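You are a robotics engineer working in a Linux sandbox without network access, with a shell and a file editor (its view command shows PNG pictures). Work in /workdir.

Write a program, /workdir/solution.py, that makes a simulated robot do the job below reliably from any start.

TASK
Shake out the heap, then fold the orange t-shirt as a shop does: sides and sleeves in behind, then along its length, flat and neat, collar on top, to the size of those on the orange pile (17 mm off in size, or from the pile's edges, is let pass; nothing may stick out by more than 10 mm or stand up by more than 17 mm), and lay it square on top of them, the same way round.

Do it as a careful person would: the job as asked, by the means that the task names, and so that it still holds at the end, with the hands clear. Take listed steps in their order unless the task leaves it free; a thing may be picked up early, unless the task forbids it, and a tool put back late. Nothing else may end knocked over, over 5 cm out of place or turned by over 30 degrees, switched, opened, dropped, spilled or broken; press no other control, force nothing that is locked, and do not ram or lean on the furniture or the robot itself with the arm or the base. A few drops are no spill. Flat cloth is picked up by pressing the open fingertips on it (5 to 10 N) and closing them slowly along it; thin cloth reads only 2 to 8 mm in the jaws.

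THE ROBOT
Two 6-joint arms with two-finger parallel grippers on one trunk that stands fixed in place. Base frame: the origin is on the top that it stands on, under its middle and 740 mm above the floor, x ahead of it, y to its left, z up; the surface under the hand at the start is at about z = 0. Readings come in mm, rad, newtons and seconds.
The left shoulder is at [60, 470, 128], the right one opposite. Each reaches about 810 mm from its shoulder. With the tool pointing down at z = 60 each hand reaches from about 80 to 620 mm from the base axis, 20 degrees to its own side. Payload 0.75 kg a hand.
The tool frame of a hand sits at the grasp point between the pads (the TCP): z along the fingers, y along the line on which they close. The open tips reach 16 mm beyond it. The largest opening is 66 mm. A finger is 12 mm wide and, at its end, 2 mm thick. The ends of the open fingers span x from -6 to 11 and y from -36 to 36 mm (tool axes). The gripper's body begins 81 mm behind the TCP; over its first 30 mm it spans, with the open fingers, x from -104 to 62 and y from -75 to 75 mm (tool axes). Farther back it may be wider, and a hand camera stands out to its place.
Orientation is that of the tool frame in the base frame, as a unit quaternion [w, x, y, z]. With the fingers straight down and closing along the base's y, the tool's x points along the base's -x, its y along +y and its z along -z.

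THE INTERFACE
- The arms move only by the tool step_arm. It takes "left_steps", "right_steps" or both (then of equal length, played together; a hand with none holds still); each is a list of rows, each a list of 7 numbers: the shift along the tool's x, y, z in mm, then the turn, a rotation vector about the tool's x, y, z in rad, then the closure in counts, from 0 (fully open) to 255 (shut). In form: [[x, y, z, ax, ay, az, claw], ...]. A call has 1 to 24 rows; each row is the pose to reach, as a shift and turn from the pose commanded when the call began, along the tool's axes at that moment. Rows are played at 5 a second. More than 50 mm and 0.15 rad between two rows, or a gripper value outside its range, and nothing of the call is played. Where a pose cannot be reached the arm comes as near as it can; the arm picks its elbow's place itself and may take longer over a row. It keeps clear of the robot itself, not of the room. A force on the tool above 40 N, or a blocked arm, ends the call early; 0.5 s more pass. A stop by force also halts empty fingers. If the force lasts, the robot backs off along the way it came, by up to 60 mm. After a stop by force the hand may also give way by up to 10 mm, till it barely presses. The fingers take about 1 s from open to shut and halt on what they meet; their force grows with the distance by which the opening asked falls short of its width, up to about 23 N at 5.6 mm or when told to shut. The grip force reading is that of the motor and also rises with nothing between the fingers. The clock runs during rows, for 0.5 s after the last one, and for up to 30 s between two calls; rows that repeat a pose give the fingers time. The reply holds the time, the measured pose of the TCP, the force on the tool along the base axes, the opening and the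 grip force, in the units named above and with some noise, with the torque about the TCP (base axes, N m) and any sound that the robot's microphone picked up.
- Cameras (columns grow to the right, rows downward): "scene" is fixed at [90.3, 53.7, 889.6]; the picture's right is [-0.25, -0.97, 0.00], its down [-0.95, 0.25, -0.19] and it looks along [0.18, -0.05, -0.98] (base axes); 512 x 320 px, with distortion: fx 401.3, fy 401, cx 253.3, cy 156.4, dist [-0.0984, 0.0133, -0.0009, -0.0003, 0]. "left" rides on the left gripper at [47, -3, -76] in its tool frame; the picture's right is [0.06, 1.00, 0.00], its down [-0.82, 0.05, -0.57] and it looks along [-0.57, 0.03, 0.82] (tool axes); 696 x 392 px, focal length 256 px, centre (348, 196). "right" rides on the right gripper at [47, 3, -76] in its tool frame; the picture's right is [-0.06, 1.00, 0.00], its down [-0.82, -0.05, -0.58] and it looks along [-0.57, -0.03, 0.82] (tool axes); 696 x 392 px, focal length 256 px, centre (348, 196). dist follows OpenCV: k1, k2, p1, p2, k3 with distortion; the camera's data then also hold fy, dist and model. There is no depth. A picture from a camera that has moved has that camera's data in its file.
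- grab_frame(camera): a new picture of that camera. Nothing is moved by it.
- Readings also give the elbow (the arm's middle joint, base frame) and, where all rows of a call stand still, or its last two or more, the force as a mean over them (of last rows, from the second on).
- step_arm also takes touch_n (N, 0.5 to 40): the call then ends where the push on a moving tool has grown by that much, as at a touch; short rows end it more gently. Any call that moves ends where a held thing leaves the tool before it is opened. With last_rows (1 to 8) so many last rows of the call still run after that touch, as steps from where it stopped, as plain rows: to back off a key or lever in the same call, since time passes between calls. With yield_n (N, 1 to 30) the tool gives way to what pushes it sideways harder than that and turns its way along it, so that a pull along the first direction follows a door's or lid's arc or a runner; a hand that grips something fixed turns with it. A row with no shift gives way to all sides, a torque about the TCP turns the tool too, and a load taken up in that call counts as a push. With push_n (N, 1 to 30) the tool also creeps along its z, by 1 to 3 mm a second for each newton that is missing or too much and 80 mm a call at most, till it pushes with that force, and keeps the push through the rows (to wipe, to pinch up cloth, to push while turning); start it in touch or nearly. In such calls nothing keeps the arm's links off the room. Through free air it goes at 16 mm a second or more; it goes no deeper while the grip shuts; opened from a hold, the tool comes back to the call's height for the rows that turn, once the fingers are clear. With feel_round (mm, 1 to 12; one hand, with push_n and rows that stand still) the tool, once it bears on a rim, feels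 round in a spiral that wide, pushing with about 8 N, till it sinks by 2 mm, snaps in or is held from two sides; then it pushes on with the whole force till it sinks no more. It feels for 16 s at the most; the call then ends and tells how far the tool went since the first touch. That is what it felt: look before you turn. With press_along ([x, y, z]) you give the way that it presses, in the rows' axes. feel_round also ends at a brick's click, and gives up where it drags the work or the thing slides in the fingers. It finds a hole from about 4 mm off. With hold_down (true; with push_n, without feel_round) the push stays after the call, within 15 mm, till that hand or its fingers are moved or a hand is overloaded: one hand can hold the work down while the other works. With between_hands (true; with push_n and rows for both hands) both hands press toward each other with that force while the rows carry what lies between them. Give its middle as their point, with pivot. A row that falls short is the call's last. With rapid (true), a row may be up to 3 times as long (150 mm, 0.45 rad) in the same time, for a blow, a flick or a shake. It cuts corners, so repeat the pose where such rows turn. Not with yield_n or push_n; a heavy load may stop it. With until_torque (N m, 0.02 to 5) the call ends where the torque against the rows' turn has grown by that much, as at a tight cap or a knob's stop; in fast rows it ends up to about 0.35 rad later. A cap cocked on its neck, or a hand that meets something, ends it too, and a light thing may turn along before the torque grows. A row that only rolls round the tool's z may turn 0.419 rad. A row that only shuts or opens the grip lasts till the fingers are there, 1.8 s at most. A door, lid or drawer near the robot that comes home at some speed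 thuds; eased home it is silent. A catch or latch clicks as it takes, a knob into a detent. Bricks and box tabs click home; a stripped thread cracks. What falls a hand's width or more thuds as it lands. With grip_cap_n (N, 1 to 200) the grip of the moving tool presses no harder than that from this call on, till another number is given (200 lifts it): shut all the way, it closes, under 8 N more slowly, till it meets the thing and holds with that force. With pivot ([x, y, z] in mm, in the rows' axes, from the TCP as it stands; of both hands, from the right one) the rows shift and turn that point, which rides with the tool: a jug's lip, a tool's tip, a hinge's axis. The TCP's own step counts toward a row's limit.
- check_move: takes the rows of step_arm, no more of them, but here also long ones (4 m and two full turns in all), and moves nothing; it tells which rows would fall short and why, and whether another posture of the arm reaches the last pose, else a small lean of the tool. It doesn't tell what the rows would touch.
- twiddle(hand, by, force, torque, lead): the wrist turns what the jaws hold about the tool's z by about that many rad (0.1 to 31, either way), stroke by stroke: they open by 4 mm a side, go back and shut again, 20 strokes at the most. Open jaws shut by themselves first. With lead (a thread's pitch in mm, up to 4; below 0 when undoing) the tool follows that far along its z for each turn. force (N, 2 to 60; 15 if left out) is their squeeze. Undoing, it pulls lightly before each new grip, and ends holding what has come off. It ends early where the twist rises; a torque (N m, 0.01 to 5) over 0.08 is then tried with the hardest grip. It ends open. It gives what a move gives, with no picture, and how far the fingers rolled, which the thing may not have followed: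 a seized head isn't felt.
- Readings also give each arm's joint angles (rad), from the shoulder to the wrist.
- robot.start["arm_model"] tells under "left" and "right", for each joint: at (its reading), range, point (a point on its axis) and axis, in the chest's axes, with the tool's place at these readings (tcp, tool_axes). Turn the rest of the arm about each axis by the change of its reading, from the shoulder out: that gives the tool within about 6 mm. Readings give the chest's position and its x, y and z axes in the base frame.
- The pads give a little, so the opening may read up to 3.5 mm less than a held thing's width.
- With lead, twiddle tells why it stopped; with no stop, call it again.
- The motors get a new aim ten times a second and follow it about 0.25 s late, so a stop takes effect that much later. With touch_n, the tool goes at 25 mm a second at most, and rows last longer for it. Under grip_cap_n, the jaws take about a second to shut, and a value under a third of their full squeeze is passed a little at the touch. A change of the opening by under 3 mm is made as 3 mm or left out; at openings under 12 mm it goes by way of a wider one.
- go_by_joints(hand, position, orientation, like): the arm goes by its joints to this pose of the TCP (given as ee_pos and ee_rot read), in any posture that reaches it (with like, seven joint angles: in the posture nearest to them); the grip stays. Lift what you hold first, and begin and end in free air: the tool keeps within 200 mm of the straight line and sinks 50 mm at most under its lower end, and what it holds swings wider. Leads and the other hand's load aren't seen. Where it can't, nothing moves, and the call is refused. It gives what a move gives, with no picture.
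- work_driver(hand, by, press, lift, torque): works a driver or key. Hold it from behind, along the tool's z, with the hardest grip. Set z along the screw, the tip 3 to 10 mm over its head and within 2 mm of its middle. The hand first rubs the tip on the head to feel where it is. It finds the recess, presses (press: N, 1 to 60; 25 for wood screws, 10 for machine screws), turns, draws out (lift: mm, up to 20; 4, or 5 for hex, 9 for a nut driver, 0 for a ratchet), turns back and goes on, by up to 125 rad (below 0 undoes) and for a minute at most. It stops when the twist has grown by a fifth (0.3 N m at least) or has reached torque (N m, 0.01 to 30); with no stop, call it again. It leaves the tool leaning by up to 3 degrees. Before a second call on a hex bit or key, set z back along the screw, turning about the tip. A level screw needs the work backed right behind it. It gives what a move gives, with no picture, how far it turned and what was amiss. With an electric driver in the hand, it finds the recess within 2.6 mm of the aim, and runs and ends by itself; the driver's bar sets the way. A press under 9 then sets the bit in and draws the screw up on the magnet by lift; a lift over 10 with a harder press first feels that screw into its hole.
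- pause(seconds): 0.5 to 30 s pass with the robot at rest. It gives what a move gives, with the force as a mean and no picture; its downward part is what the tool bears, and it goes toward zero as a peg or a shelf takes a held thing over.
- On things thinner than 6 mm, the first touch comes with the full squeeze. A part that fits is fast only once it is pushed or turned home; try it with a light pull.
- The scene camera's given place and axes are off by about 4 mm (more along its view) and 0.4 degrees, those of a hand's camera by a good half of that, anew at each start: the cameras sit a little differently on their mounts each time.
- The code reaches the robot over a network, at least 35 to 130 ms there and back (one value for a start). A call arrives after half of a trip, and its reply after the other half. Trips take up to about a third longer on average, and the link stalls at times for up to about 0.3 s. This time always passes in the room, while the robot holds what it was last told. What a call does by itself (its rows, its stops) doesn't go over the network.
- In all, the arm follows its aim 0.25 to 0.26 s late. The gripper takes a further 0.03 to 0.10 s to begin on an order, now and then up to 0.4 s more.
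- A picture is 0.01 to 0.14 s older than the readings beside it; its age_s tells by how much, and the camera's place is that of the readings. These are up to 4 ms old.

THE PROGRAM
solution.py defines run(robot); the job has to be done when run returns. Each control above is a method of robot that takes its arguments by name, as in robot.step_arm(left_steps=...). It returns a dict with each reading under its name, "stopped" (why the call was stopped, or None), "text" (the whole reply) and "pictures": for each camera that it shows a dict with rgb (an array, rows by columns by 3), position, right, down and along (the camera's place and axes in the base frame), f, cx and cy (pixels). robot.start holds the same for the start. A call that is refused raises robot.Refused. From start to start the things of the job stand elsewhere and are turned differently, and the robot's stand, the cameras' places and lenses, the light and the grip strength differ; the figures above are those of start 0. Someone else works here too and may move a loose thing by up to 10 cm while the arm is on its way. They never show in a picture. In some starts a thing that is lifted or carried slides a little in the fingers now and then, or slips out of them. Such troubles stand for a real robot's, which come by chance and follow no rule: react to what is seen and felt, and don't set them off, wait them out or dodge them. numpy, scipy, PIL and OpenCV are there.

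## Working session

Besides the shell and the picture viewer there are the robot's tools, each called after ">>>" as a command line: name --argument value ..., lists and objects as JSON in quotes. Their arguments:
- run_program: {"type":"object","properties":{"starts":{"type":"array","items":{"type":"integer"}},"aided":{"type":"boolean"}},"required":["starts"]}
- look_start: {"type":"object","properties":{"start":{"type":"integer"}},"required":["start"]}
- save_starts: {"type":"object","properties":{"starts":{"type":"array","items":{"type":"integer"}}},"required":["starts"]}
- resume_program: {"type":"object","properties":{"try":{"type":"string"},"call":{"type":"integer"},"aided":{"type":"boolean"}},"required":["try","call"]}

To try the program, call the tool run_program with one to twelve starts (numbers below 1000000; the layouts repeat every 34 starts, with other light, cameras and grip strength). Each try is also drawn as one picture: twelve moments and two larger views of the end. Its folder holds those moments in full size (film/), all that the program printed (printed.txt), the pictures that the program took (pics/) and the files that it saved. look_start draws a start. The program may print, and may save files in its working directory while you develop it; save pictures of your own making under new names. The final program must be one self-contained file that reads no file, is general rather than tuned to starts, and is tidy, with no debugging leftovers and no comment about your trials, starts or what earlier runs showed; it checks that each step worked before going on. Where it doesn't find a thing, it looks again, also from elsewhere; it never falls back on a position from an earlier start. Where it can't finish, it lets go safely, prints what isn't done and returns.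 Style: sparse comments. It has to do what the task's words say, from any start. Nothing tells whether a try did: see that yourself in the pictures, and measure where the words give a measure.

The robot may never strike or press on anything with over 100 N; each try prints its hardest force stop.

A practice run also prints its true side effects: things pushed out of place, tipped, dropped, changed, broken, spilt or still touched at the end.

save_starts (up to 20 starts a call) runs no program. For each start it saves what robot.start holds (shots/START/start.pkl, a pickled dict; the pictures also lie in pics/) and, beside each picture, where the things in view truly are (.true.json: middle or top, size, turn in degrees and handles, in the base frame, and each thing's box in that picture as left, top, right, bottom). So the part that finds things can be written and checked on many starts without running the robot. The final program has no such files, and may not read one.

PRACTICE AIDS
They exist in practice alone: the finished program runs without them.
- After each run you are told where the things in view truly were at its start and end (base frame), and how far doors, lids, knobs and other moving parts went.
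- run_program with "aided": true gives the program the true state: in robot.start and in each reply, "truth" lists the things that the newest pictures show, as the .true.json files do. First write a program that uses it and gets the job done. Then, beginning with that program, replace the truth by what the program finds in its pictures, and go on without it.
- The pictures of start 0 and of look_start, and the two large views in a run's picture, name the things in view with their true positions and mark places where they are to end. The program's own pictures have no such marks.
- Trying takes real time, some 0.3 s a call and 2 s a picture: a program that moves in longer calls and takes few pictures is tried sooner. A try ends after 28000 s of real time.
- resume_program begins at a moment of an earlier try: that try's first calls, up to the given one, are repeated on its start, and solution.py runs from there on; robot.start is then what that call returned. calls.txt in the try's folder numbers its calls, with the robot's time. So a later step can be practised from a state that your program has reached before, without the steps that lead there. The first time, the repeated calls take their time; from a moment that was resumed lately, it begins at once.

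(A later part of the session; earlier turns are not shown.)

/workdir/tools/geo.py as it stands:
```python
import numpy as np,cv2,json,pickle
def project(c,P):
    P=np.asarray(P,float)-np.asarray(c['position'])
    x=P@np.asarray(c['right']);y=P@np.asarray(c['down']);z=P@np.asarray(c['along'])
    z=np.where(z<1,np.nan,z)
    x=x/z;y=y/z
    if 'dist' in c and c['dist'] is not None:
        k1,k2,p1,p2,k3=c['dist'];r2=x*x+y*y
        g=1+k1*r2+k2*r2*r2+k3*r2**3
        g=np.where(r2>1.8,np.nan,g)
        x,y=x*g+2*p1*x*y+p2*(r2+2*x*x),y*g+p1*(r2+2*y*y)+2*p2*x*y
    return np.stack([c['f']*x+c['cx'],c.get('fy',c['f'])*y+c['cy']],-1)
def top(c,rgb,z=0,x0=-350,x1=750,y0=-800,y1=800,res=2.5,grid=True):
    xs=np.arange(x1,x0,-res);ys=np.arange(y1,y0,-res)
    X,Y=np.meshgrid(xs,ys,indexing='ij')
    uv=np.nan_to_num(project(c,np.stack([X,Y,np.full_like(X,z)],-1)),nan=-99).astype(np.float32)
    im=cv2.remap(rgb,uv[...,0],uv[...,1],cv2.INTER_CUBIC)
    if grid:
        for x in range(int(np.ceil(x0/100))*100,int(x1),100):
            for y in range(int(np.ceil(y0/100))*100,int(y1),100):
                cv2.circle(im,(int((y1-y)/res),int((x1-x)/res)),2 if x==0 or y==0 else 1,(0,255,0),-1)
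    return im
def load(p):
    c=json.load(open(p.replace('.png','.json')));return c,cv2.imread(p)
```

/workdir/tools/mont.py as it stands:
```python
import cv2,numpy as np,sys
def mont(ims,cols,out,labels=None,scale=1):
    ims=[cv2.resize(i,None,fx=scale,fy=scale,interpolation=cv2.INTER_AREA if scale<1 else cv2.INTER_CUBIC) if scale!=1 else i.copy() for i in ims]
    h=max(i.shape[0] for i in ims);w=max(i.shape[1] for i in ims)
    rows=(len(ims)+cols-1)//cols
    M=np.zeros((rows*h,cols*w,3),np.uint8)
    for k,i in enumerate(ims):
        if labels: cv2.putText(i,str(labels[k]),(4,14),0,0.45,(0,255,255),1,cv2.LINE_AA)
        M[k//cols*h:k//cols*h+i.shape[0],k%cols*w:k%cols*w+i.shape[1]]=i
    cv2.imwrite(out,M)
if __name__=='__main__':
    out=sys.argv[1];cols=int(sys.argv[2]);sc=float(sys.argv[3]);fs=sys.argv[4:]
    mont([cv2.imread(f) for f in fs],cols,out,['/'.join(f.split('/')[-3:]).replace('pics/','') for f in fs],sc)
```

```bash
cd /workdir; cat src/grip.py src/exp7.py
```

```text
def turned(v, angle):
    return heading(angle_of(v) + angle) * np.linalg.norm(v)


def grip_axes(inward, facing, lean, pitch=0.0):
    """Jaws closing along `inward`, the fingers leaning that way; facing is +1 or -1."""
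    return swung(tool(angle_of(inward) - facing * math.pi / 2, pitch), inward, lean)


def scoop_pose(hand, low_tip, inward, facing, lean, width):
    """Open jaws with the outer fingertip on the table at `low_tip`; gives (margin, pose)."""
    options = []
    for skew in (0, -0.12, 0.12, -0.24, 0.24):
        for pitch in np.arange(-0.7, 0.71, 0.1):
            R = grip_axes(turned(inward, skew), facing, lean, pitch)
            pose = Pose(xyz(low_tip, 0) + facing * width / 2 * R[:, 1] - TIP * R[:, 2], R, counts(width))
            s = min(slack(hand, pose.p + (*(25 * inward), -15), R), slack(hand, pose.p + (0, 0, 45), R))
            options.append((min(s, 22) - 30 * abs(skew) - 14 * abs(pitch), pose))
    return max(options, key=lambda o: o[0])


def tip_now(A, hand):
    return A.pos(hand) + TIP * A.rot(hand)[:, 2]


def descend(A, poses, height=30, over=100):
    A.go({h: aim(h, P.tip + (0, 0, over), P.R, P.grip) for h, P in poses.items()},
         {h: P.but(by=(0, 0, height + 20)) for h, P in poses.items()},
         {h: P.but(by=(0, 0, height)) for h, P in poses.items()})
    for h in poses:
        log("    resync", h, round(A.pos(h)[2] - 3 - A.cmd[h].p[2]))
        A.cmd[h].p[2] = A.pos(h)[2] - 3


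def press_and_shut(A, poses, shifts=None, force=5, rows=7):
    """Presses the open fingertips down at these poses and shuts them slowly along the table."""
    options = {"push_n": force}
    if len(poses) == 1:
        options["press_along"] = [float(v) for v in -A.cmd[next(iter(poses))].R[2]]
    above = {}
    for h, P in poses.items():
        up = vec(0, 0, 1) if len(poses) == 1 else P.R[:, 2] / P.R[2, 2]
        above[h] = P.but(by=13 * up + xyz(np.clip(A.cmd[h].p - A.pos(h), -6, 6), 0))
    legs = [{**above, "n": 2}, {**above, "n": 6}]
    for k in range(1, rows + 3):
        t = min(k / rows, 1)
        legs.append({h: P.but(by=t * (shifts or {}).get(h, 0) + 0.8 * (-1) ** k * P.R[:, 0], grip=P.grip + t * (SHUT - P.grip))
                     for h, P in above.items()})
    if not A.go(*legs, **options):
        A.go({**{h: A.cmd[h].but(grip=SHUT, by=(0, 0, -6)) for h in poses}, "n": 2})


def rise(A, hands, height):
    A.go({h: aim(h, xyz(A.cmd[h].tip, height), A.cmd[h].R, A.cmd[h].grip, 8) for h in hands})
    return [h for h in hands if A.opening(h) < 1.2]


def release(A, outward, width=26, back=32):
    """Opens the jaws, the lower finger staying where it is, and draws them out level."""
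    opened = {}
    for h, d in outward.items():
        y = A.cmd[h].R[:, 1]
        opened[h] = A.cmd[h].but(grip=counts(width), by=xyz(3 * d, 0) + 0.4 * width * y[2] * y)
    clear = {h: opened[h].but(by=(*(back * d), 10)) for h, d in outward.items()}
    A.go({**opened, "n": 2}, {**clear, "n": 2},
         {h: aim(h, clear[h].tip + (*(15 * d), 90), clear[h].R, clear[h].grip) for h, d in outward.items()})


def settle(A, tips, tries=1):
    """Brings the measured fingertips to these places."""
    for _ in range(tries):
        A.go({**{h: A.cmd[h].but(by=np.clip(p - tip_now(A, h), -30, 30)) for h, p in tips.items()}, "n": 2})


PARK = {"left": Pose((330, 640, 260), tool(-0.3), OPEN), "right": Pose((330, -440, 260), tool(0.3), OPEN)}
PILE = [vec(36, -200), heading(-0.05)]
X, Y = vec(1, 0), vec(0, 1)
OFFSET = {h: vec(0, 0) for h in HANDS}


def shirt(A):
    t = [t for t in A.now["truth"] if t["name"] == "orange t-shirt"]
    if not t:
        t = [t for t in A.robot.grab_frame(camera="scene")["truth"] if t["name"] == "orange t-shirt"]
    return np.array(t[0]["own_corners"] + [t[0]["neck"]], float)


def snap(A, tag, *cams, z=4.0):
    log("==", tag)
    view = View(A.picture("scene"), z)
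    for cam in cams:
        A.picture(cam)
    for t in A.now["truth"]:
        if t["name"].startswith("folded") and t["centre"][2] > 30:
            PILE[:] = np.array(t["centre"][:2]), heading(math.radians(t["yaw"]) + math.pi / 2)
    return view


def locate(A, h, wide, p, n, edges):
    close = View(A.picture(h), wide.z)
    if h not in edges:
        OFFSET[h], misfit = shift_between(wide, close, p, OFFSET[h])
    q = edges.get(h, p + OFFSET[h])
    e = close.edge(q + 22 * n, -n, 8, 60)
    log("    align", h, np.round(q - p), "rim", e and round((e[0] - q) @ n, 1))
    return e[0] if e and abs((e[0] - q) @ n) < (30 if h in edges else 6) else q


def edge_pose(h, edge, n, facing, lean, width, pitch, out):
    if pitch is None:
        m, P = scoop_pose(h, edge - out * n, n, facing, lean, width)
        if m < 0:
            log("no reach scoop", h, round(m))
        return P
    R = grip_axes(n, facing, lean, pitch)
    return Pose(xyz(edge - out * n, 0) + facing * width / 2 * R[:, 1] - TIP * R[:, 2], R, counts(width))


def scoop(A, wide, sites, kinds, lift=30, pitch=None):
    """sites: hand -> (edge point, inward, facing). Gives the edge points in the arm's own frame."""
    todo, edges = list(sites), {}
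    for k, (lean, width, out, advance) in enumerate(kinds):
        def poses():
            return {h: edge_pose(h, edges.get(h, sites[h][0] + OFFSET[h]), *sites[h][1:], lean, width, pitch, out) for h in todo}
        descend(A, poses(), 24, 90 if k == 0 else 50)
        for h in todo:
            edges[h] = locate(A, h, wide, *sites[h][:2], edges)
        press_and_shut(A, poses(), {h: xyz(advance * sites[h][1], -width / 2 * math.sin(lean)) for h in todo})
        for h in todo:
            GRIP[h] = tip_now(A, h)[:2]
        missed = rise(A, todo, lift)
        for h in todo:
            A.picture(h)
            log("SCOOP", h, kinds[k], "op", A.opening(h), "in", round((GRIP[h] - edges[h]) @ sites[h][1]), "side", round((GRIP[h] - edges[h]) @ left_of(sites[h][1])))
        todo = missed
        if not todo:
            return edges
    return None


GRIP = {}
EDGE = [(0.15, 44, 10, 0), (0.3, 50, 8, 4), (0.0, 56, 8, 0)]


def pinch(A, wide, sites, width, lift=40):
    edges, todo = {}, list(sites)
    for k in range(3):
        def poses():
            return {h: aim_flat(h, edges.get(h, sites[h][0] + OFFSET[h]) + (15 + 4 * k) * sites[h][1], angle_of(sites[h][1]), width, 0.1, 0.2) for h in todo}
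        descend(A, poses(), 24, 80)
        for h in todo:
            edges[h] = locate(A, h, wide, *sites[h][:2], edges)
        press_and_shut(A, poses(), force=5 + 2 * k)
        missed = rise(A, todo, lift)
        for h in todo:
            A.picture(h)
            log("PINCH", h, width, "op", A.opening(h))
        todo = missed
        if not todo:
            return edges


def stretch(A, limit=415):
    for _ in range(6):
        u = unit((tip_now(A, "left") - tip_now(A, "right"))[:2])
        gap = np.linalg.norm((tip_now(A, "left") - tip_now(A, "right"))[:2])
        pull = (np.array(A.now["right_force"][:2]) - np.array(A.now["left_force"][:2])) @ u / 2
        log("    stretch", round(gap), round(np.linalg.norm((A.cmd["left"].tip - A.cmd["right"].tip)[:2])), round(pull, 1))
        if (pull > 4.5 and _) or gap > limit:
            break
        k = 10 if gap < 365 else 5
        A.go({"left": A.cmd["left"].but(by=(*(k * u), 0)), "right": A.cmd["right"].but(by=(*(-k * u), 0))})
    return np.linalg.norm((A.cmd["left"].tip - A.cmd["right"].tip)[:2])


def outline(view, centre, radius, res=1.5):
    m = (view.at(patch(centre, radius, res)) > 0).astype(np.uint8)
    m = cv2.morphologyEx(m, cv2.MORPH_OPEN, np.ones((3, 3)))
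    found = [c[:, 0, ::-1] * res - radius + centre for c in cv2.findContours(m, cv2.RETR_EXTERNAL, cv2.CHAIN_APPROX_NONE)[0]]
    return max(found, key=lambda c: cv2.pointPolygonTest(c.astype(np.float32), tuple(map(float, centre)), True))


def meet(a, b):
    return np.linalg.solve(np.array([a[1], b[1]]), [a[0] @ a[1], b[0] @ b[1]])


def overhead(A, h, p, z=300):
    A.go({h: aim(h, xyz(p, z), tool(0, -0.3), OPEN)})
    A.picture(h)


def run(robot):
    A = Arms(robot)
    sid = start_id(robot)
    k = [60, 94, 128, 162, 196, 230, 264, 298, 332, 366, 400, 434].index(sid)
    width = [45, 56][k % 2]
    short = [18, 30, 42][k % 3]
    stack_kind = [(0.3, 62, 8, 0), (0.55, 62, 8, 6), (0.75, 62, 8, 12), (0.55, 66, 8, 22)][k % 4]
    end_lean = [0.75, 0.5][(k // 2) % 2]
    lay_run = [1.0, 1.3, 0.75][(k // 4) % 3]
    log(sid, "width", width, "short", short, "stack", stack_kind, "end lean", end_lean, "lay", lay_run)
    truth = robot.start["truth"][0]
    c = np.array(truth["centre"][:2])
    th = angle_of(np.array(truth["neck"][:2]) - c)
    M = np.array([heading(th), heading(th + math.pi / 2)]).T
    P = {"right": aim_flat("right", c + M @ vec(78, -78), th + 2.4, 45, 0.3, 0.3),
         "left": aim_flat("left", c + M @ vec(-78, 70), th - 0.3, 45, 0.3, 0.3)}
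    descend(A, P, 28, 150)
    for h in HANDS:
        A.picture(h)
    press_and_shut(A, P, rows=5)
    if rise(A, HANDS, 70):
        return log("missed cuffs")
    u = heading(0.35)

    def pair(c, sep, z, lean=0.0):
        return {h: aim(h, xyz(c + s * sep / 2 * left_of(u), z), swung(tool(0.35 - s * 1.5, 0.6), -u, lean))
                for h, s in (("left", 1), ("right", -1))}
    hem = vec(215, -47)
    top = pair(vec(300, 20), 460, 410)
    A.go(pair(vec(290, 130), 300, 260), pair(vec(300, 60), 380, 400), top)
    down = {h: top[h].but(by=(0, 0, -70)) for h in HANDS}
    A.go(down, top, down, top, top, step=140, turn=0.4, rapid=True)
    z1 = 160
    reach = math.sqrt(295**2 - z1**2)
    A.go(pair(hem - 15 * u, 460, 350), pair(hem - 5 * u, 460, 315), pair(hem + 0.55 * reach * u, 460, 0.4 * 300 + 0.6 * z1),
         pair(hem + reach * u, 460, z1))
    A.go({"right": A.cmd["right"].but(grip=OPEN, by=(0, -3, 3))}, {"right": aim("right", vec(380, -250, 240), tool(0.6), OPEN)})
    wide = snap(A, "S1 dropped")
    K = shirt(A)[:, :2]
    v = unit(K[1] - K[0])
    e = wide.edge(K[0] + 45 * v + 30 * left_of(v), -left_of(v), 30, 70)
    n = -e[1]
    side = wide.rim(e[0] + 14 * n, left_of(n), 90)
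    p = side - 14 * n - 16 * left_of(n)
    A.go({"right": aim("right", vec(230, 0, 200), grip_axes(n, 1, 0.2), OPEN)})
    if not scoop(A, wide, {"right": (p, n, 1)}, EDGE, 40):
        return log("missed H")

    def hang(xh, yh, zh, xs, zs, lean=0.0, pitch=0.3, D=312):
        dy = math.sqrt(D**2 - (zs - zh)**2 - (xs - xh)**2)
        return {"right": aim("right", vec(xh, yh, zh), swung(grip_axes(Y, 1, 0.5 + pitch), X, lean), SHUT, 30),
                "left": aim("left", vec(xs, yh + dy, zs), swung(tool(-math.pi / 2, pitch), X, lean), SHUT, 30)}
    tilt, lay_tilt = 0.55, 0.1
    zh = 505
    top = hang(340, -90, zh, 340, zh + 312 * math.sin(0.27 - tilt), 0, 0.5)
    A.go(hang(260, -45, 220, 380, 260, D=295), top)
    legs = [{h: top[h].but(by=(s * 50, 0, -10)) for h in HANDS} for s in (-1, 1, -1, 1)] + [top]
    down = {h: top[h].but(by=(0, 0, -90)) for h in HANDS}
    A.go(*legs, down, top, down, top, top, step=140, turn=0.4, rapid=True)
    x0, cx, dz = 590, 320, 312 * math.sin(0.27 - lay_tilt)
    z0 = 425 + 150 * lay_tilt
    legs = [hang(x0, -45, z0, x0, z0 + dz, 0.5)]
    for t in np.linspace(0.1, 1, 7):
        s = t ** 0.85
        legs.append(hang(x0 + (cx - 143 - x0) * s, -45, (z0 - 20) * (1 - t) + 14, x0 + (cx - 235 - x0) * s,
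                         (z0 - 20 + dz) * (1 - t) + 14, 0.5 * (1 - t), 0.3 * (1 - t), 312 - 8 * t))
    A.go(*legs)
    release(A, {"right": -Y, "left": unit(vec(-0.5, 1))})
    A.go(PARK)
    wide = snap(A, "flat")

    K = shirt(A)[:, :2]
    v = unit(K[1] - K[0])
    far = wide.edge(K[1] + 110 * left_of(v) - 40 * v, v, 85, 90)
    v, u = far[1], left_of(far[1])
    C = outline(wide, far[0] - 100 * v + 80 * u, 330)
    s, t = (C - far[0]) @ v, (C - far[0]) @ u
    N = C[np.argmax(np.where((s > -135) & (s < -30), t + 0.02 * s, -1e9))]
    seam = lambda r: C[np.argmin(np.where(((C - N) @ v > 0) & (t > 150), abs(np.linalg.norm(C - N, axis=1) - r), 1e9))]
    n = -left_of(turned(unit(seam(85) - seam(15)), 0.36))
    a = wide.rim(far[0] - 63 * v, -u, 200)
    log("N", N.round(), "from side", round((far[0] - N) @ v), "n", n.round(2), "a", a.round())
    if not pinch(A, wide, {"right": (a, u, 1), "left": (seam(38), n, -1)}, width):
        return log("missed line 1")
    D = stretch(A)
    xc, WIDTH = 330, 183

    def line(x, y, z, sw):
        return {"right": aim("right", vec(x, y, z), swung(tool(math.pi / 2, 0.3), X, sw)),
                "left": aim("left", vec(x, y + D, z), swung(tool(-math.pi / 2, 0.3), X, sw))}
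    top = line(400, -95, 400, 0)
    A.go(top)
    down = {h: top[h].but(by=(0, 0, -70)) for h in HANDS}
    A.go(down, top, down, top, top, step=140, turn=0.4, rapid=True)
    if min(A.opening(h) for h in HANDS) < 1.2:
        return log("slipped")
    x1, y1 = xc - WIDTH / 2, -70
    A.go(line(570, y1, 370, 0.3), line(575, y1, 335, 0.3),
         *[line(575 + (x1 + 15 - 575) * t ** 0.85, y1, 320 * (1 - t) + 26, 0.3 + 0.2 * t) for t in np.linspace(0.1, 1, 6)])
    settle(A, {h: xyz(A.cmd[h].tip[:2] - 15 * X, 9) for h in HANDS})
    snap(A, "laid over", "left", "right")
    release(A, {"right": -Y, "left": Y}, 34)
    A.go(PARK)
    wide = snap(A, "fold 1")

    near = wide.edge(vec(x1 + 60, y1 + 190), -X, 160, 130)
    v = -near[1]
    u = left_of(v)
    C = outline(wide, near[0] + 140 * v, 330)
    S = C[np.argmax((C - near[0]) @ v)]
    hem = wide.edge(near[0] + 200 * v - 100 * u, -u, 30, 170)
    far = wide.edge(hem[0] + 60 * u, v, 45, 120)
    H = meet(hem, far) + 17 * u
    log("fold edge", near, "S", round((S - near[0]) @ v), "H", round((H - near[0]) @ v))
    got = scoop(A, wide, {"right": (H, -v, 1), "left": (S - 2 * v, -v, -1)}, EDGE, 25)
    if not got:
        return log("missed side 2")
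    travel = {"right": 2 * ((H - near[0]) @ v - WIDTH) - 18, "left": 2 * ((S - near[0]) @ v - WIDTH) - short}
    start = {h: A.cmd[h].tip for h in HANDS}
    ends = {h: GRIP[h] + ((got[h] - GRIP[h]) @ v - travel[h]) * v for h in HANDS}
    legs = []
    for a in np.linspace(0.13, 0.93, 7) * math.pi:
        leg = {}
        for h, f in (("right", 1), ("left", -1)):
            r = np.linalg.norm(ends[h] - GRIP[h]) / 2
            z = 16 + 10 * a / math.pi + 0.8 * (r - 10) * math.sin(a)
            leg[h] = aim(h, xyz(GRIP[h] + (ends[h] - GRIP[h]) * (1 - math.cos(a)) / 2, z), grip_axes(-v, f, 0.15 - 0.7 * a / math.pi, 0.1))
        legs.append(leg)
    A.go(*legs)
    settle(A, {"right": xyz(ends["right"], 12), "left": xyz(ends["left"], 22)})
    snap(A, "flap over", "left", "right")
    release(A, {h: -v for h in HANDS}, 32, 30)
    A.go(PARK)
    wide = snap(A, "fold 2", z=8)

    mid = near[0] + WIDTH / 2 * v
    for at in (-150, 0, 150):
        a, b = wide.edge(mid + at * u, v, 30, 150), wide.edge(mid + at * u, -v, 30, 150)
        log("strip width", at, a and b and round((a[0] - b[0]) @ v))
    far, near = wide.edge(mid, v, 150, 150), wide.edge(mid, -v, 150, 150)
    v = unit(far[1] - near[1])
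    u = left_of(v)
    mid = (far[0] + near[0]) / 2
    hem = wide.edge(mid - 100 * u, -u, 70, 200)
    C = outline(wide, mid, 300)
    length = ((C - hem[0]) @ u).max()
    log("strip length", round(length))
    corners = {"right": meet(hem, wide.edge(hem[0] + 45 * u, v, 30, 150)) - 19 * v,
               "left": meet(hem, wide.edge(hem[0] + 45 * u, -v, 30, 150)) + 19 * v}
    corners = {h: wide.rim(p + 30 * u, -u, 70) for h, p in corners.items()}
    wide.z = 6
    facing = {"right": 1, "left": -1}
    A.go({h: aim(h, xyz(corners[h] + 40 * facing[h] * v + (0, -60 * facing[h]), 190), grip_axes(u, facing[h], 0.1, -0.3), OPEN) for h in HANDS})
    got = scoop(A, wide, {h: (corners[h], u, facing[h]) for h in HANDS}, [(0.1, 48, 9, 0), (0.2, 54, 8, 4), (0.0, 58, 8, 0)], 30, -0.3)
    if not got:
        return log("missed hem")
    base = {h: GRIP[h] + ((got[h] - GRIP[h]) @ u) * u + 3 * facing[h] * v for h in HANDS}

    def hem_at(s, z, lean):
        return {h: aim(h, xyz(base[h] + s * u, z), grip_axes(u, facing[h], lean, -0.3), SHUT, 12) for h in HANDS}
    A.go(hem_at(-20, 110, 0.2), hem_at(-80, 180, 0.2), hem_at(-95, 150, 0.2))
    seen = snap(A, "dragged", "left", "right", z=8)
    tops = [seen.rim(hem[0] + 190 * u + s * v, u, 260) for s in range(-70, 71, 5)]
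    tops = [(p - hem[0]) @ u for p in tops if p is not None]
    collar = max(tops) if len(tops) > 12 else length - 170
    log("collar moved", round(collar - length), len(tops))
    end = collar - (2 * 229 - length + 20) - 18
    fold = collar - 215
    r = end - fold
    A.go(hem_at(fold - 70, 160, 0.1), *[hem_at(fold + r * math.sin(a), 34 + (r - 12) * math.cos(a), -0.5 * math.sin(a)) for a in (0, 0.35, 0.7, 1.05, 1.35)])
    settle(A, {h: xyz(base[h] + end * u, 30) for h in HANDS})
    snap(A, "hem over", "left", "right", z=15)
    release(A, {h: u for h in HANDS}, 34, 26)
    A.go({h: aim(h, A.cmd[h].tip + (*(60 * facing[h] * v - 120 * facing[h] * Y), 90), A.cmd[h].R, OPEN) for h in HANDS}, PARK)
    wide = snap(A, "stack", z=15)
    mid = hem[0] + (collar - 115) * u
    if k % 2:
        overhead(A, "left", mid - 30 * X)
        A.go({"left": PARK["left"]})

    pile, d = PILE
    corner = pile - 114.5 * d - 94.5 * left_of(d)
    A.go({"right": aim("right", xyz(pile, 220), grip_axes(d, -1, end_lean), OPEN)},
         {"right": aim("right", xyz(corner + 20 * left_of(d), 110), grip_axes(d, -1, end_lean), OPEN)},
         {"right": aim("right", xyz(corner + 20 * left_of(d), 85), grip_axes(d, -1, end_lean), OPEN)})
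    close = View(A.picture("right"), 42)
    a, b = close.edge(corner + 45 * d + 45 * left_of(d), -d, 20, 100), close.edge(corner + 45 * d + 45 * left_of(d), -left_of(d), 20, 100)
    off = meet(a, b) - corner if a and b else vec(0, 0)
    log("pile", pile, d, "off", off.round(), a, b)
    A.go({"right": aim("right", xyz(pile - 30 * d, 200), grip_axes(d, -1, 0.2), OPEN)})
    A.picture("right")

    fold = wide.edge(mid, -u, 60, 190)
    far, near = wide.edge(fold[0] + 100 * u, v, 70, 150), wide.edge(fold[0] + 100 * u, -v, 70, 150)
    v = unit(far[1] - near[1])
    u = left_of(v)
    C = outline(wide, mid, 200)
    log("stack", round((far[0] - near[0]) @ v), round(((C - fold[0]) @ u).max()))
    p = meet(fold, ((far[0] + near[0]) / 2, v))
    c = meet(fold, far)
    lean = stack_kind[0]
    A.go({"right": aim("right", xyz(c - 10 * u - 10 * v, 150), grip_axes(u, 1, lean), OPEN)}, {"right": aim("right", xyz(c - 10 * u - 10 * v, 60), grip_axes(u, 1, lean), OPEN)})
    OFFSET["right"], _ = shift_between(wide, View(A.picture("right"), 15), c, OFFSET["right"])
    log("    corner offset", OFFSET["right"].round())
    got = scoop(A, wide, {"right": (p, u, 1)}, [stack_kind, (0.55, 66, 8, 6), (0.2, 66, 8, 0)], 45)
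    if not got:
        return log("missed stack")
    held = (GRIP["right"] - got["right"]) @ u
    side = (GRIP["right"] - got["right"]) @ left_of(u)
    g = GRIP["right"]
    A.go({"right": aim("right", xyz(g + 45 * u, 140), grip_axes(u, 1, 0.5 * lean))},
         {"right": aim("right", xyz(g + 130 * u, 235), grip_axes(u, 1, 0))},
         {"right": aim("right", xyz(g + 150 * u, 300), grip_axes(u, 1, 0))})
    snap(A, "stack hung")
    hang_len = 229 - held
    end = pile + off - (114.5 - held) * d - side * left_of(d)
    s0 = hang_len + 10 + 60 * (lay_run - 1)

    def over(s, z, lean):
        return {"right": aim("right", xyz(end + s * d, z), grip_axes(d, -1, lean))}
    A.go(over(s0, 310, 0), {**over(s0, 62 + hang_len, 0), "n": 2})
    A.picture("left")
    A.go(*[over(s0 * (1 - t ** (0.8 / lay_run)), 70 + (hang_len - 8) * (1 - t), end_lean * t) for t in np.linspace(0.12, 0.96, 8)])
    settle(A, {"right": xyz(end, 62)})
    snap(A, "on pile", "right", z=60)
    release(A, {"right": -d}, 40, max(held, 10) + 20)
    A.go({"right": aim("right", xyz(pile - 20 * d, 300), tool(math.pi / 2, -0.3), OPEN)})
    A.picture("right")
    A.go({"right": aim("right", xyz(pile + 40 * d, 300), tool(math.pi / 2, -0.3), OPEN)})
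    A.picture("right")
    A.go(PARK)
    snap(A, "end")
```

```bash
cd /workdir; cat src/base.py src/moves.py src/dbg.py tools/glib.py
```

```text
import math
import re
import time

import cv2
import numpy as np
from scipy.spatial.transform import Rotation

HANDS = ("left", "right")
SHOULDER = {"left": np.array([60.0, 470.0, 128.0]), "right": np.array([60.0, -470.0, 128.0])}
DOWN = np.diag([-1.0, 1.0, -1.0])
OPEN, SHUT = 0, 255
TIP = 16.0


def vec(*a):
    return np.array(a, float)


def unit(v):
    return v / max(np.linalg.norm(v), 1e-9)


def wrap(a):
    return (a + math.pi) % (2 * math.pi) - math.pi


def heading(a):
    return vec(math.cos(a), math.sin(a))


def angle_of(v):
    return math.atan2(v[1], v[0])


def tool(yaw, pitch=0.0, roll=0.0):
    """Tool axes: facing `yaw`, fingers swung forward by `pitch` and to the left by `roll`."""
    return Rotation.from_euler("ZYX", [yaw, -pitch, roll]).as_matrix() @ DOWN


def azimuth(hand, p):
    return angle_of(np.asarray(p)[:2] - SHOULDER[hand][:2])


def joints(hand, p, R):
    """Wrist distance, shoulder, elbow, forearm roll, wrist bend and tool roll for a pose."""
    w = p - 200.0 * R[:, 2] - SHOULDER[hand]
    az, r, d = angle_of(w), math.hypot(w[0], w[1]), np.linalg.norm(w)
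    c = min(d, 605.0)
    up = math.atan2(w[2], r) + math.acos(np.clip((306**2 + c * c - 300**2) / (2 * 306 * c), -1, 1))
    bend = math.pi - math.acos(np.clip((306**2 + 300**2 - c * c) / (2 * 306 * 300), -1, 1))
    M = Rotation.from_euler("ZY", [az, bend - up]).as_matrix().T @ R
    q5 = math.acos(np.clip(M[0, 2], -1, 1))
    q4 = math.atan2(M[1, 2], -M[2, 2])
    q6 = math.atan2(-M[0, 1], -M[0, 0])
    return d, math.pi / 2 - up - 0.196, bend + 0.196, q4, q5, q6


def slack(hand, p, R):
    """Margin to the arm's limits, roughly in mm; below 0 the pose is out of reach."""
    d, q2, q3, q4, q5, q6 = joints(hand, p, R)
    return min(602 - d, d - 190, 300 * (1.21 - q2), 200 * (2.16 - q5), 200 * (q5 - 0.25),
               200 * (2.6 - abs(q4)), 200 * (2.9 - abs(q6)))


def give(hand, p):
    """How far the soft arm yields under a light press there, in mm."""
    return 20 * (np.linalg.norm(p[:2] - SHOULDER[hand][:2]) / 600) ** 2


class Pose:
    def __init__(self, p, R, grip):
        self.p, self.R, self.grip = np.array(p, float), np.array(R, float), grip

    def but(self, p=None, R=None, grip=None, by=(0, 0, 0)):
        return Pose((self.p if p is None else np.array(p, float)) + by, self.R if R is None else R,
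                    self.grip if grip is None else grip)

    @property
    def tip(self):
        return self.p + TIP * self.R[:, 2]


def turn_between(a, b):
    return Rotation.from_matrix(a.T @ b).as_rotvec()


def blend(a, b, t):
    R = a.R @ Rotation.from_rotvec(t * turn_between(a.R, b.R)).as_matrix()
    return Pose(a.p + t * (b.p - a.p), R, a.grip + t * (b.grip - a.grip))


class Arms:
    """Base-frame motion on top of step_arm, keeping track of the commanded poses."""

    def __init__(self, robot):
        self.robot, self.now = robot, robot.start
        self.cmd = {h: Pose(self.pos(h), self.rot(h), OPEN if self.opening(h) > 30 else SHUT) for h in HANDS}

    def pos(self, h):
        return np.array(self.now[h + "_ee_pos"], float)

    def rot(self, h):
        w, x, y, z = self.now[h + "_ee_rot"]
        return Rotation.from_quat([x, y, z, w]).as_matrix()

    def opening(self, h):
        return self.now[h + "_opening"]

    def rows(self, legs, step=45.0, turn=0.14):
        """Cuts legs ({hand: Pose}, optional "step" and least row count "n") into rows."""
        hands = [h for h in HANDS if any(h in leg for leg in legs)]
        at, out = {h: self.cmd[h] for h in hands}, []
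        for leg in legs:
            to = {h: leg.get(h, at[h]) for h in hands}
            n = max([leg.get("n", 1)] + [math.ceil(max(
                np.linalg.norm(to[h].p - at[h].p) / leg.get("step", step),
                np.linalg.norm(turn_between(at[h].R, to[h].R)) / turn) - 1e-6) for h in hands])
            out += [{h: blend(at[h], to[h], (k + 1) / n) for h in hands} for k in range(n)]
            at = to
        return out

    def go(self, *legs, step=45.0, turn=0.14, **options):
        rows = self.rows(legs, step, turn)
        rows = self.rows([{h: within_reach(h, P) for h, P in row.items()} for row in rows], step + 4, turn + 0.005)
        for k in range(0, len(rows), 24):
            if not self.play(rows[k:k + 24], **options):
                return False
        return True

    def play(self, rows, **options):
        steps = {}
        for h in rows[0]:
            c = self.cmd[h]
            steps[h + "_steps"] = [[*map(float, c.R.T @ (r[h].p - c.p)), *map(float, turn_between(c.R, r[h].R)),
                                    int(round(r[h].grip))] for r in rows]
        self.now = self.robot.step_arm(**steps, **options)
        stopped = self.now["stopped"]
        short = [int(k) for k in re.findall(r"out of reach[^\n]*?row (\d+)", self.now["text"])]
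        for h in rows[0]:
            last = rows[min(short) - 1 if short else -1][h]
            if stopped or h + " hand out of reach" in self.now["text"]:
                last = last.but(p=self.pos(h), R=self.rot(h))
            elif "push_n" in options:
                way = last.R @ options.get("press_along", vec(0, 0, 1))
                last = last.but(by=way * (self.pos(h)[2] - 9 - last.p[2]) / way[2])
            self.cmd[h] = last
        trace(self, rows, options)
        return not (stopped or short)

    def picture(self, camera):
        return self.robot.grab_frame(camera=camera)["pictures"][camera]


def project(cam, P):
    P = np.asarray(P, float) - cam["position"]
    z = np.maximum(P @ cam["along"], 1e-3)
    x, y = P @ cam["right"] / z, P @ cam["down"] / z
    if cam.get("dist") is not None:
        k1, k2, p1, p2, k3 = cam["dist"]
        r2 = np.minimum(x * x + y * y, 2.0)
        g = 1 + r2 * (k1 + r2 * (k2 + r2 * k3))
        x, y = x * g + 2 * p1 * x * y + p2 * (r2 + 2 * x * x), y * g + p1 * (r2 + 2 * y * y) + 2 * p2 * x * y
    return np.stack([cam["f"] * x + cam["cx"], cam.get("fy", cam["f"]) * y + cam["cy"]], -1)


def rays(cam, uv):
    uv = np.asarray(uv, float).reshape(-1, 1, 2)
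    K = np.array([[cam["f"], 0, cam["cx"]], [0, cam.get("fy", cam["f"]), cam["cy"]], [0, 0, 1]])
    dist = cam.get("dist")
    n = cv2.undistortPoints(uv, K, None if dist is None else np.array(dist, float)).reshape(-1, 2)
    return n[:, :1] * cam["right"] + n[:, 1:] * cam["down"] + cam["along"]


def on_plane(cam, uv, z):
    d = rays(cam, uv)
    return cam["position"] + d * ((z - cam["position"][2]) / np.minimum(d[:, 2], -1e-3))[:, None]


def counts(width):
    return 255 * (1 - width / 66)


def xyz(p, z):
    return vec(p[0], p[1], z)


def left_of(u):
    return vec(-u[1], u[0])


def swung(R, toward, angle):
    """The tool axes R with the fingers swung toward a level direction."""
    return Rotation.from_rotvec(angle * vec(toward[1], -toward[0], 0)).as_matrix() @ R


def aim(hand, tip, R, grip=SHUT, margin=20):
    """The pose with the fingertips at `tip`, leaning from R no more than the reach demands."""
    out, best = heading(azimuth(hand, tip)), None
    for lean in sorted(np.arange(-0.8, 1.5, 0.05), key=abs):
        Q = swung(R, out, lean)
        pose = Pose(tip - TIP * Q[:, 2], Q, grip)
        s = slack(hand, pose.p, Q)
        if s >= margin:
            return pose
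        if best is None or s > best[0]:
            best = s, pose
    log("no reach", hand, np.round(tip), round(best[0]))
    return best[1]


def within_reach(hand, pose):
    return pose if slack(hand, pose.p, pose.R) > 3 else aim(hand, pose.tip, pose.R, pose.grip, 4)


def aim_flat(hand, at, yaw, width, pitch=0.0, give_yaw=0.4, z=0.0):
    """A pinching pose with both open fingertips level."""
    options = []
    for dy in np.linspace(-give_yaw, give_yaw, 9):
        for b in np.arange(-0.6, 0.65, 0.1):
            R = tool(yaw + dy, b)
            pose = Pose(xyz(at, z) - TIP * R[:, 2], R, counts(width))
            s = min(slack(hand, pose.p, R), slack(hand, pose.p + (0, 0, 50), R))
            options.append((min(s, 14) - 14 * abs(dy) - 8 * abs(b - pitch), s, pose))
    _, s, pose = max(options, key=lambda o: o[0])
    if s < 5:
        log("no reach flat", hand, np.round(at), round(s))
    return pose


def yaw_of(R):
    return angle_of(R[:2, 1]) - math.pi / 2


T0 = time.time()


def log(*a):
    with open("log.txt", "a") as f:
        print(*a, file=f)


def trace(arms, rows, options):
    n = arms.now
    s = f"[t={n['time']:.1f} r={time.time()-T0:.0f}] {len(rows)}r {options or ''}"
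    for h in rows[0]:
        w = rows[-1][h].p
        s += f" | {h[0]} {np.round(w).astype(int).tolist()} e{np.round(arms.pos(h)-w).astype(int).tolist()} op {n[h+'_opening']} F{np.round(n[h+'_force']).astype(int).tolist()}"
    log(s.replace(", ", ","))
    for line in n["text"].split("\n"):
        if not line.startswith(("left_", "right_", "time", "chest", "left joints", "right joints")):
            log("    !", line)
    for t in n.get("truth") or []:
        if t["name"] == "orange t-shirt":
            log("    truth", str(np.array(t["own_corners"] + [t["neck"]]).astype(int).tolist()).replace(" ", ""), "open", t["lies_open"], "top", t["top_z"])
    import json
    rec = {k: v for k, v in n.items() if k not in ("pictures", "text")}
    rec["cmd"] = {h: [arms.cmd[h].p.tolist(), arms.cmd[h].R.tolist(), arms.cmd[h].grip] for h in HANDS}
    rec["moved"] = list(rows[0])
    with open("data.jsonl", "a") as f:
        f.write(json.dumps(rec, default=lambda o: np.asarray(o).tolist()) + "\n")
import sys,glob,json,numpy as np,cv2,types
sys.path.insert(0,'/workdir/tools')
from mont import mont
def build():
    S=types.ModuleType('S'); exec(compile(''.join(open(f).read() for f in sorted(glob.glob('/workdir/g/[a-y]_*.py'))),'all','exec'),S.__dict__); S.log=lambda *a:None; return S
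def cam(p,mirror=False):
    c=json.load(open(p.replace('.png','.json')))
    for k in ('position','right','down','along'): c[k]=np.array(c[k],float)*([1,-1,1] if mirror else 1)
    c['rgb']=cv2.imread(p)[...,::-1].copy(); return c
SHOTS=sorted(int(d.split('/')[-1]) for d in glob.glob('/workdir/shots/*'))
def truth(n): return json.load(open(f'/workdir/shots/{n}/pics/000_scene.true.json'))['things']
def tagged(d):
    L=open(d+'/log.txt').read().split('\n');tags=['start']+[l[3:].strip() for l in L if l.startswith('==')]
    return dict(zip(tags,sorted(glob.glob(d+'/pics/*_scene.png'))))
```

```bash
cd /workdir; cat tools/fake2.py; cat /tmp/dry7.py; cat tools/grid.py; ls runs | head -100; ls shots | head -80
```

```text
# kinematic stand-in with drawn pictures, to catch crashes and unreachable poses before a real try
import sys,pickle,json,numpy as np,importlib.util,os,cv2
from scipy.spatial.transform import Rotation as Ro
CAM={'left':([47,-3,-76],[.06,1,0],[-.82,.05,-.57],[-.57,.03,.82]),'right':([47,3,-76],[-.06,1,0],[-.82,-.05,-.58],[-.57,-.03,.82])}
class Fake:
    class Refused(Exception):pass
    def __init__(s,n,S):
        s.S=S;s.start=pickle.load(open(f'/workdir/shots/{n}/start.pkl','rb'))
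        s.start['truth']=json.load(open(f'/workdir/shots/{n}/pics/000_scene.true.json'))['things']
        s.r=dict(s.start);s.t=0;s.polys=None;s.path=[]
        s.c={}
        for h in('left','right'):
            w,x,y,z=s.r[h+'_ee_rot'];s.c[h]=(np.array(s.r[h+'_ee_pos']),Ro.from_quat([x,y,z,w]).as_matrix())
    def step_arm(s,left_steps=None,right_steps=None,**o):
        r=dict(s.r);r['text']='';n=0;both={}
        for h,st in(('left',left_steps),('right',right_steps)):
            if not st:continue
            n=len(st);assert n<=24
            p,R=s.c[h];pp,pR=p,R;k=3 if o.get('rapid') else 1;bad=0;both[h]=[]
            for row in st:
                q=p+R@row[:3];Q=R@Ro.from_rotvec(row[3:6]).as_matrix()
                assert np.linalg.norm(q-pp)<=50*k and Ro.from_matrix(pR.T@Q).magnitude()<=.15*k and 0<=row[6]<=255
                bad=min(bad,s.S.slack(h,q,Q));both[h].append((q,Q))
                pp,pR=q,Q
            if 'push_n' in o:
                way=Q@o.get('press_along',np.array([0,0,1.]));q=q+way*(16*-Q[2,2]-9-q[2])/way[2]
            if bad<0:r['text']+=f'SLACK {h} {bad:.0f}\n'
            s.c[h]=(q,Q);w=max(3,66*(1-row[6]/255));low=q[2]+16*Q[2,2]-w/2*abs(Q[2,1])+3
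            x,y,z,ww=Ro.from_matrix(Q).as_quat();r[h+'_ee_pos']=np.round(q+[0,0,3-min(low,0)],1).tolist();r[h+'_ee_rot']=[ww,x,y,z];r[h+'_opening']=round(w,1)
            r[h+'_force']=[0,0,3.5-min(low,0)]
        for k in range(n): s.path.append({h:both[h][k] if h in both else s.c[h] for h in s.c})
        s.t+=n*.2+.6;r['time']=s.t;r['text']=r['text'].strip() or 'time';s.r=r;return r
    def pause(s,seconds):
        s.t+=seconds;return s.r
    def grab_frame(s,camera):
        s.t+=.12;c=dict(s.start['pictures'][camera])
        if camera!='scene':
            Q=s.c[camera][1];o,a,b,d=map(np.array,CAM[camera]);c.update(position=np.array(s.r[camera+'_ee_pos'])+Q@o,right=Q@a,down=Q@b,along=Q@d)
        if s.polys is not None:
            H,W=c['rgb'].shape[:2];uv=np.stack(np.meshgrid(np.arange(W),np.arange(H)),-1)
            P=s.S.on_plane(c,uv,3)[:,:2].reshape(H,W,2).astype(np.float32)+1000
            m=np.zeros((2000,2000,3),np.uint8);m[:]=(140,138,128)
            for poly,col in s.polys: cv2.fillPoly(m,[np.round(poly+1000).astype(np.int32)],col)
            c['rgb']=cv2.remap(m,np.clip(P,0,1999),None,cv2.INTER_LINEAR)
        return {'pictures':{camera:c},'truth':s.start['truth']}
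def load():
    os.makedirs('/tmp/fk',exist_ok=True);os.chdir('/tmp/fk')
    sp=importlib.util.spec_from_file_location('S','/workdir/solution.py');S=importlib.util.module_from_spec(sp);sp.loader.exec_module(S);return S
def report(n,f):
    T=open('log.txt').read().split('\n');t='';out=[]
    for l in T:
        if l.startswith('=='):t=l[3:]
        if 'SLACK' in l or 'no reach' in l or 'missed' in l or 'unseen' in l: out.append((t,l.strip()))
    print(n,round(f.t),out)
import sys,numpy as np
sys.path.insert(0,'/workdir/tools');import fake2
S=fake2.load()
half=np.array([(154,0),(152,250),(185,235),(232,305),(150,385),(60,430),(0,415)],float)
def sh(o,a,lo=-999,hi=999,l0=0):
    P=np.r_[half,half[::-1]*[-1,1]];P[:,0]=P[:,0].clip(lo,hi);P[:,1]=P[:,1].clip(l0,999);u=S.heading(a);v=-S.left_of(u)
    K=np.array([(-154,0),(154,0),(232,305),(-232,305),(0,405)],float)
    f=lambda Q:np.array(o)+Q[:,:1]*v+Q[:,1:]*u
    return f(P),np.c_[f(K),np.zeros(5)]
ST={"S1 dropped":sh((300,-25),.7),"flat":sh((315,-55),1.6),"fold 1":sh((330,-80),1.57,lo=-92),"fold 2":sh((330,-80),1.57,-92,92),"dragged":sh((330,-255),1.57,-92,92,150),"stack":sh((330,-255),1.57,-92,92,201)}
snap=S.snap;cur=[None]
pile=np.array([36,-200])+np.array([(-114,-94),(114,-94),(114,94),(-114,94)])
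def sn(A,tag,*c,**k):
    if tag in ST:cur[0]=ST[tag][1];A.robot.polys=[(ST[tag][0],(190,110,55)),(pile,(190,110,55))]
    return snap(A,tag,*c,**k)
S.snap=sn;S.shirt=lambda A:cur[0]
for n in sys.argv[1:]:
    open('log.txt','w').close();f=fake2.Fake(int(n),S);S.run(f);fake2.report(n,f)
import sys,glob; sys.path.insert(0,'/workdir/tools')
from geo import *; from mont import mont
# grid.py 'runs/012_*' 'tag,tag' x0 x1 y0 y1 res cols : the tagged scene pictures of many runs
ds=sorted([d for g in sys.argv[1].split(',') for d in glob.glob(g)],key=lambda d:int(d.split('start')[-1])); want=sys.argv[2].split(','); a=[float(v) for v in sys.argv[3:]]
ims=[];lab=[]
for d in ds:
    L=open(d+'/log.txt').read().split('\n');tags=['start'];tops=['']
    for i,l in enumerate(L):
        if l.startswith('=='):
            tags.append(l[3:].strip());tops.append(([x.split('top ')[-1] for x in L[:i] if ' top ' in x] or [''])[-1])
    fs=sorted(glob.glob(d+'/pics/*_scene.png'))
    for t in want:
        t,_,n=t.partition('#');ks=[k for k,x in enumerate(tags) if x==t]
        if len(ks)>int(n or 0):
            k=ks[int(n or 0)];c,im=load(fs[k]); ims.append(top(c,im,a[6] if len(a)>6 else 0,*a[:5])); lab.append(d.split('start')[-1]+' '+t+' '+tops[k])
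mont(ims,int(a[5]),'/workdir/view/a.png',lab)
002_start1
004_start0
005_start0
005_start12
005_start3
006_start0
006_start11
006_start16
006_start17
006_start2
006_start26
006_start3
006_start9
007_start22
007_start7
008_start15
008_start32
009_start7
011_start128
011_start162
011_start196
011_start230
011_start264
011_start298
011_start332
011_start366
011_start400
011_start434
011_start60
011_start94
012_start128
012_start162
012_start196
012_start230
012_start264
012_start298
012_start332
012_start366
012_start400
012_start434
012_start60
012_start94
013_start128
013_start162
013_start196
013_start230
013_start264
013_start298
013_start332
013_start366
013_start400
013_start434
013_start60
013_start94
014_start26
0
1
10
11
12
128
13
14
15
16
162
17
18
19
196
2
20
21
22
23
230
24
25
26
264
27
28
29
298
3
30
31
32
33
332
34
35
366
4
400
434
5
6
60
7
8
9
94
```

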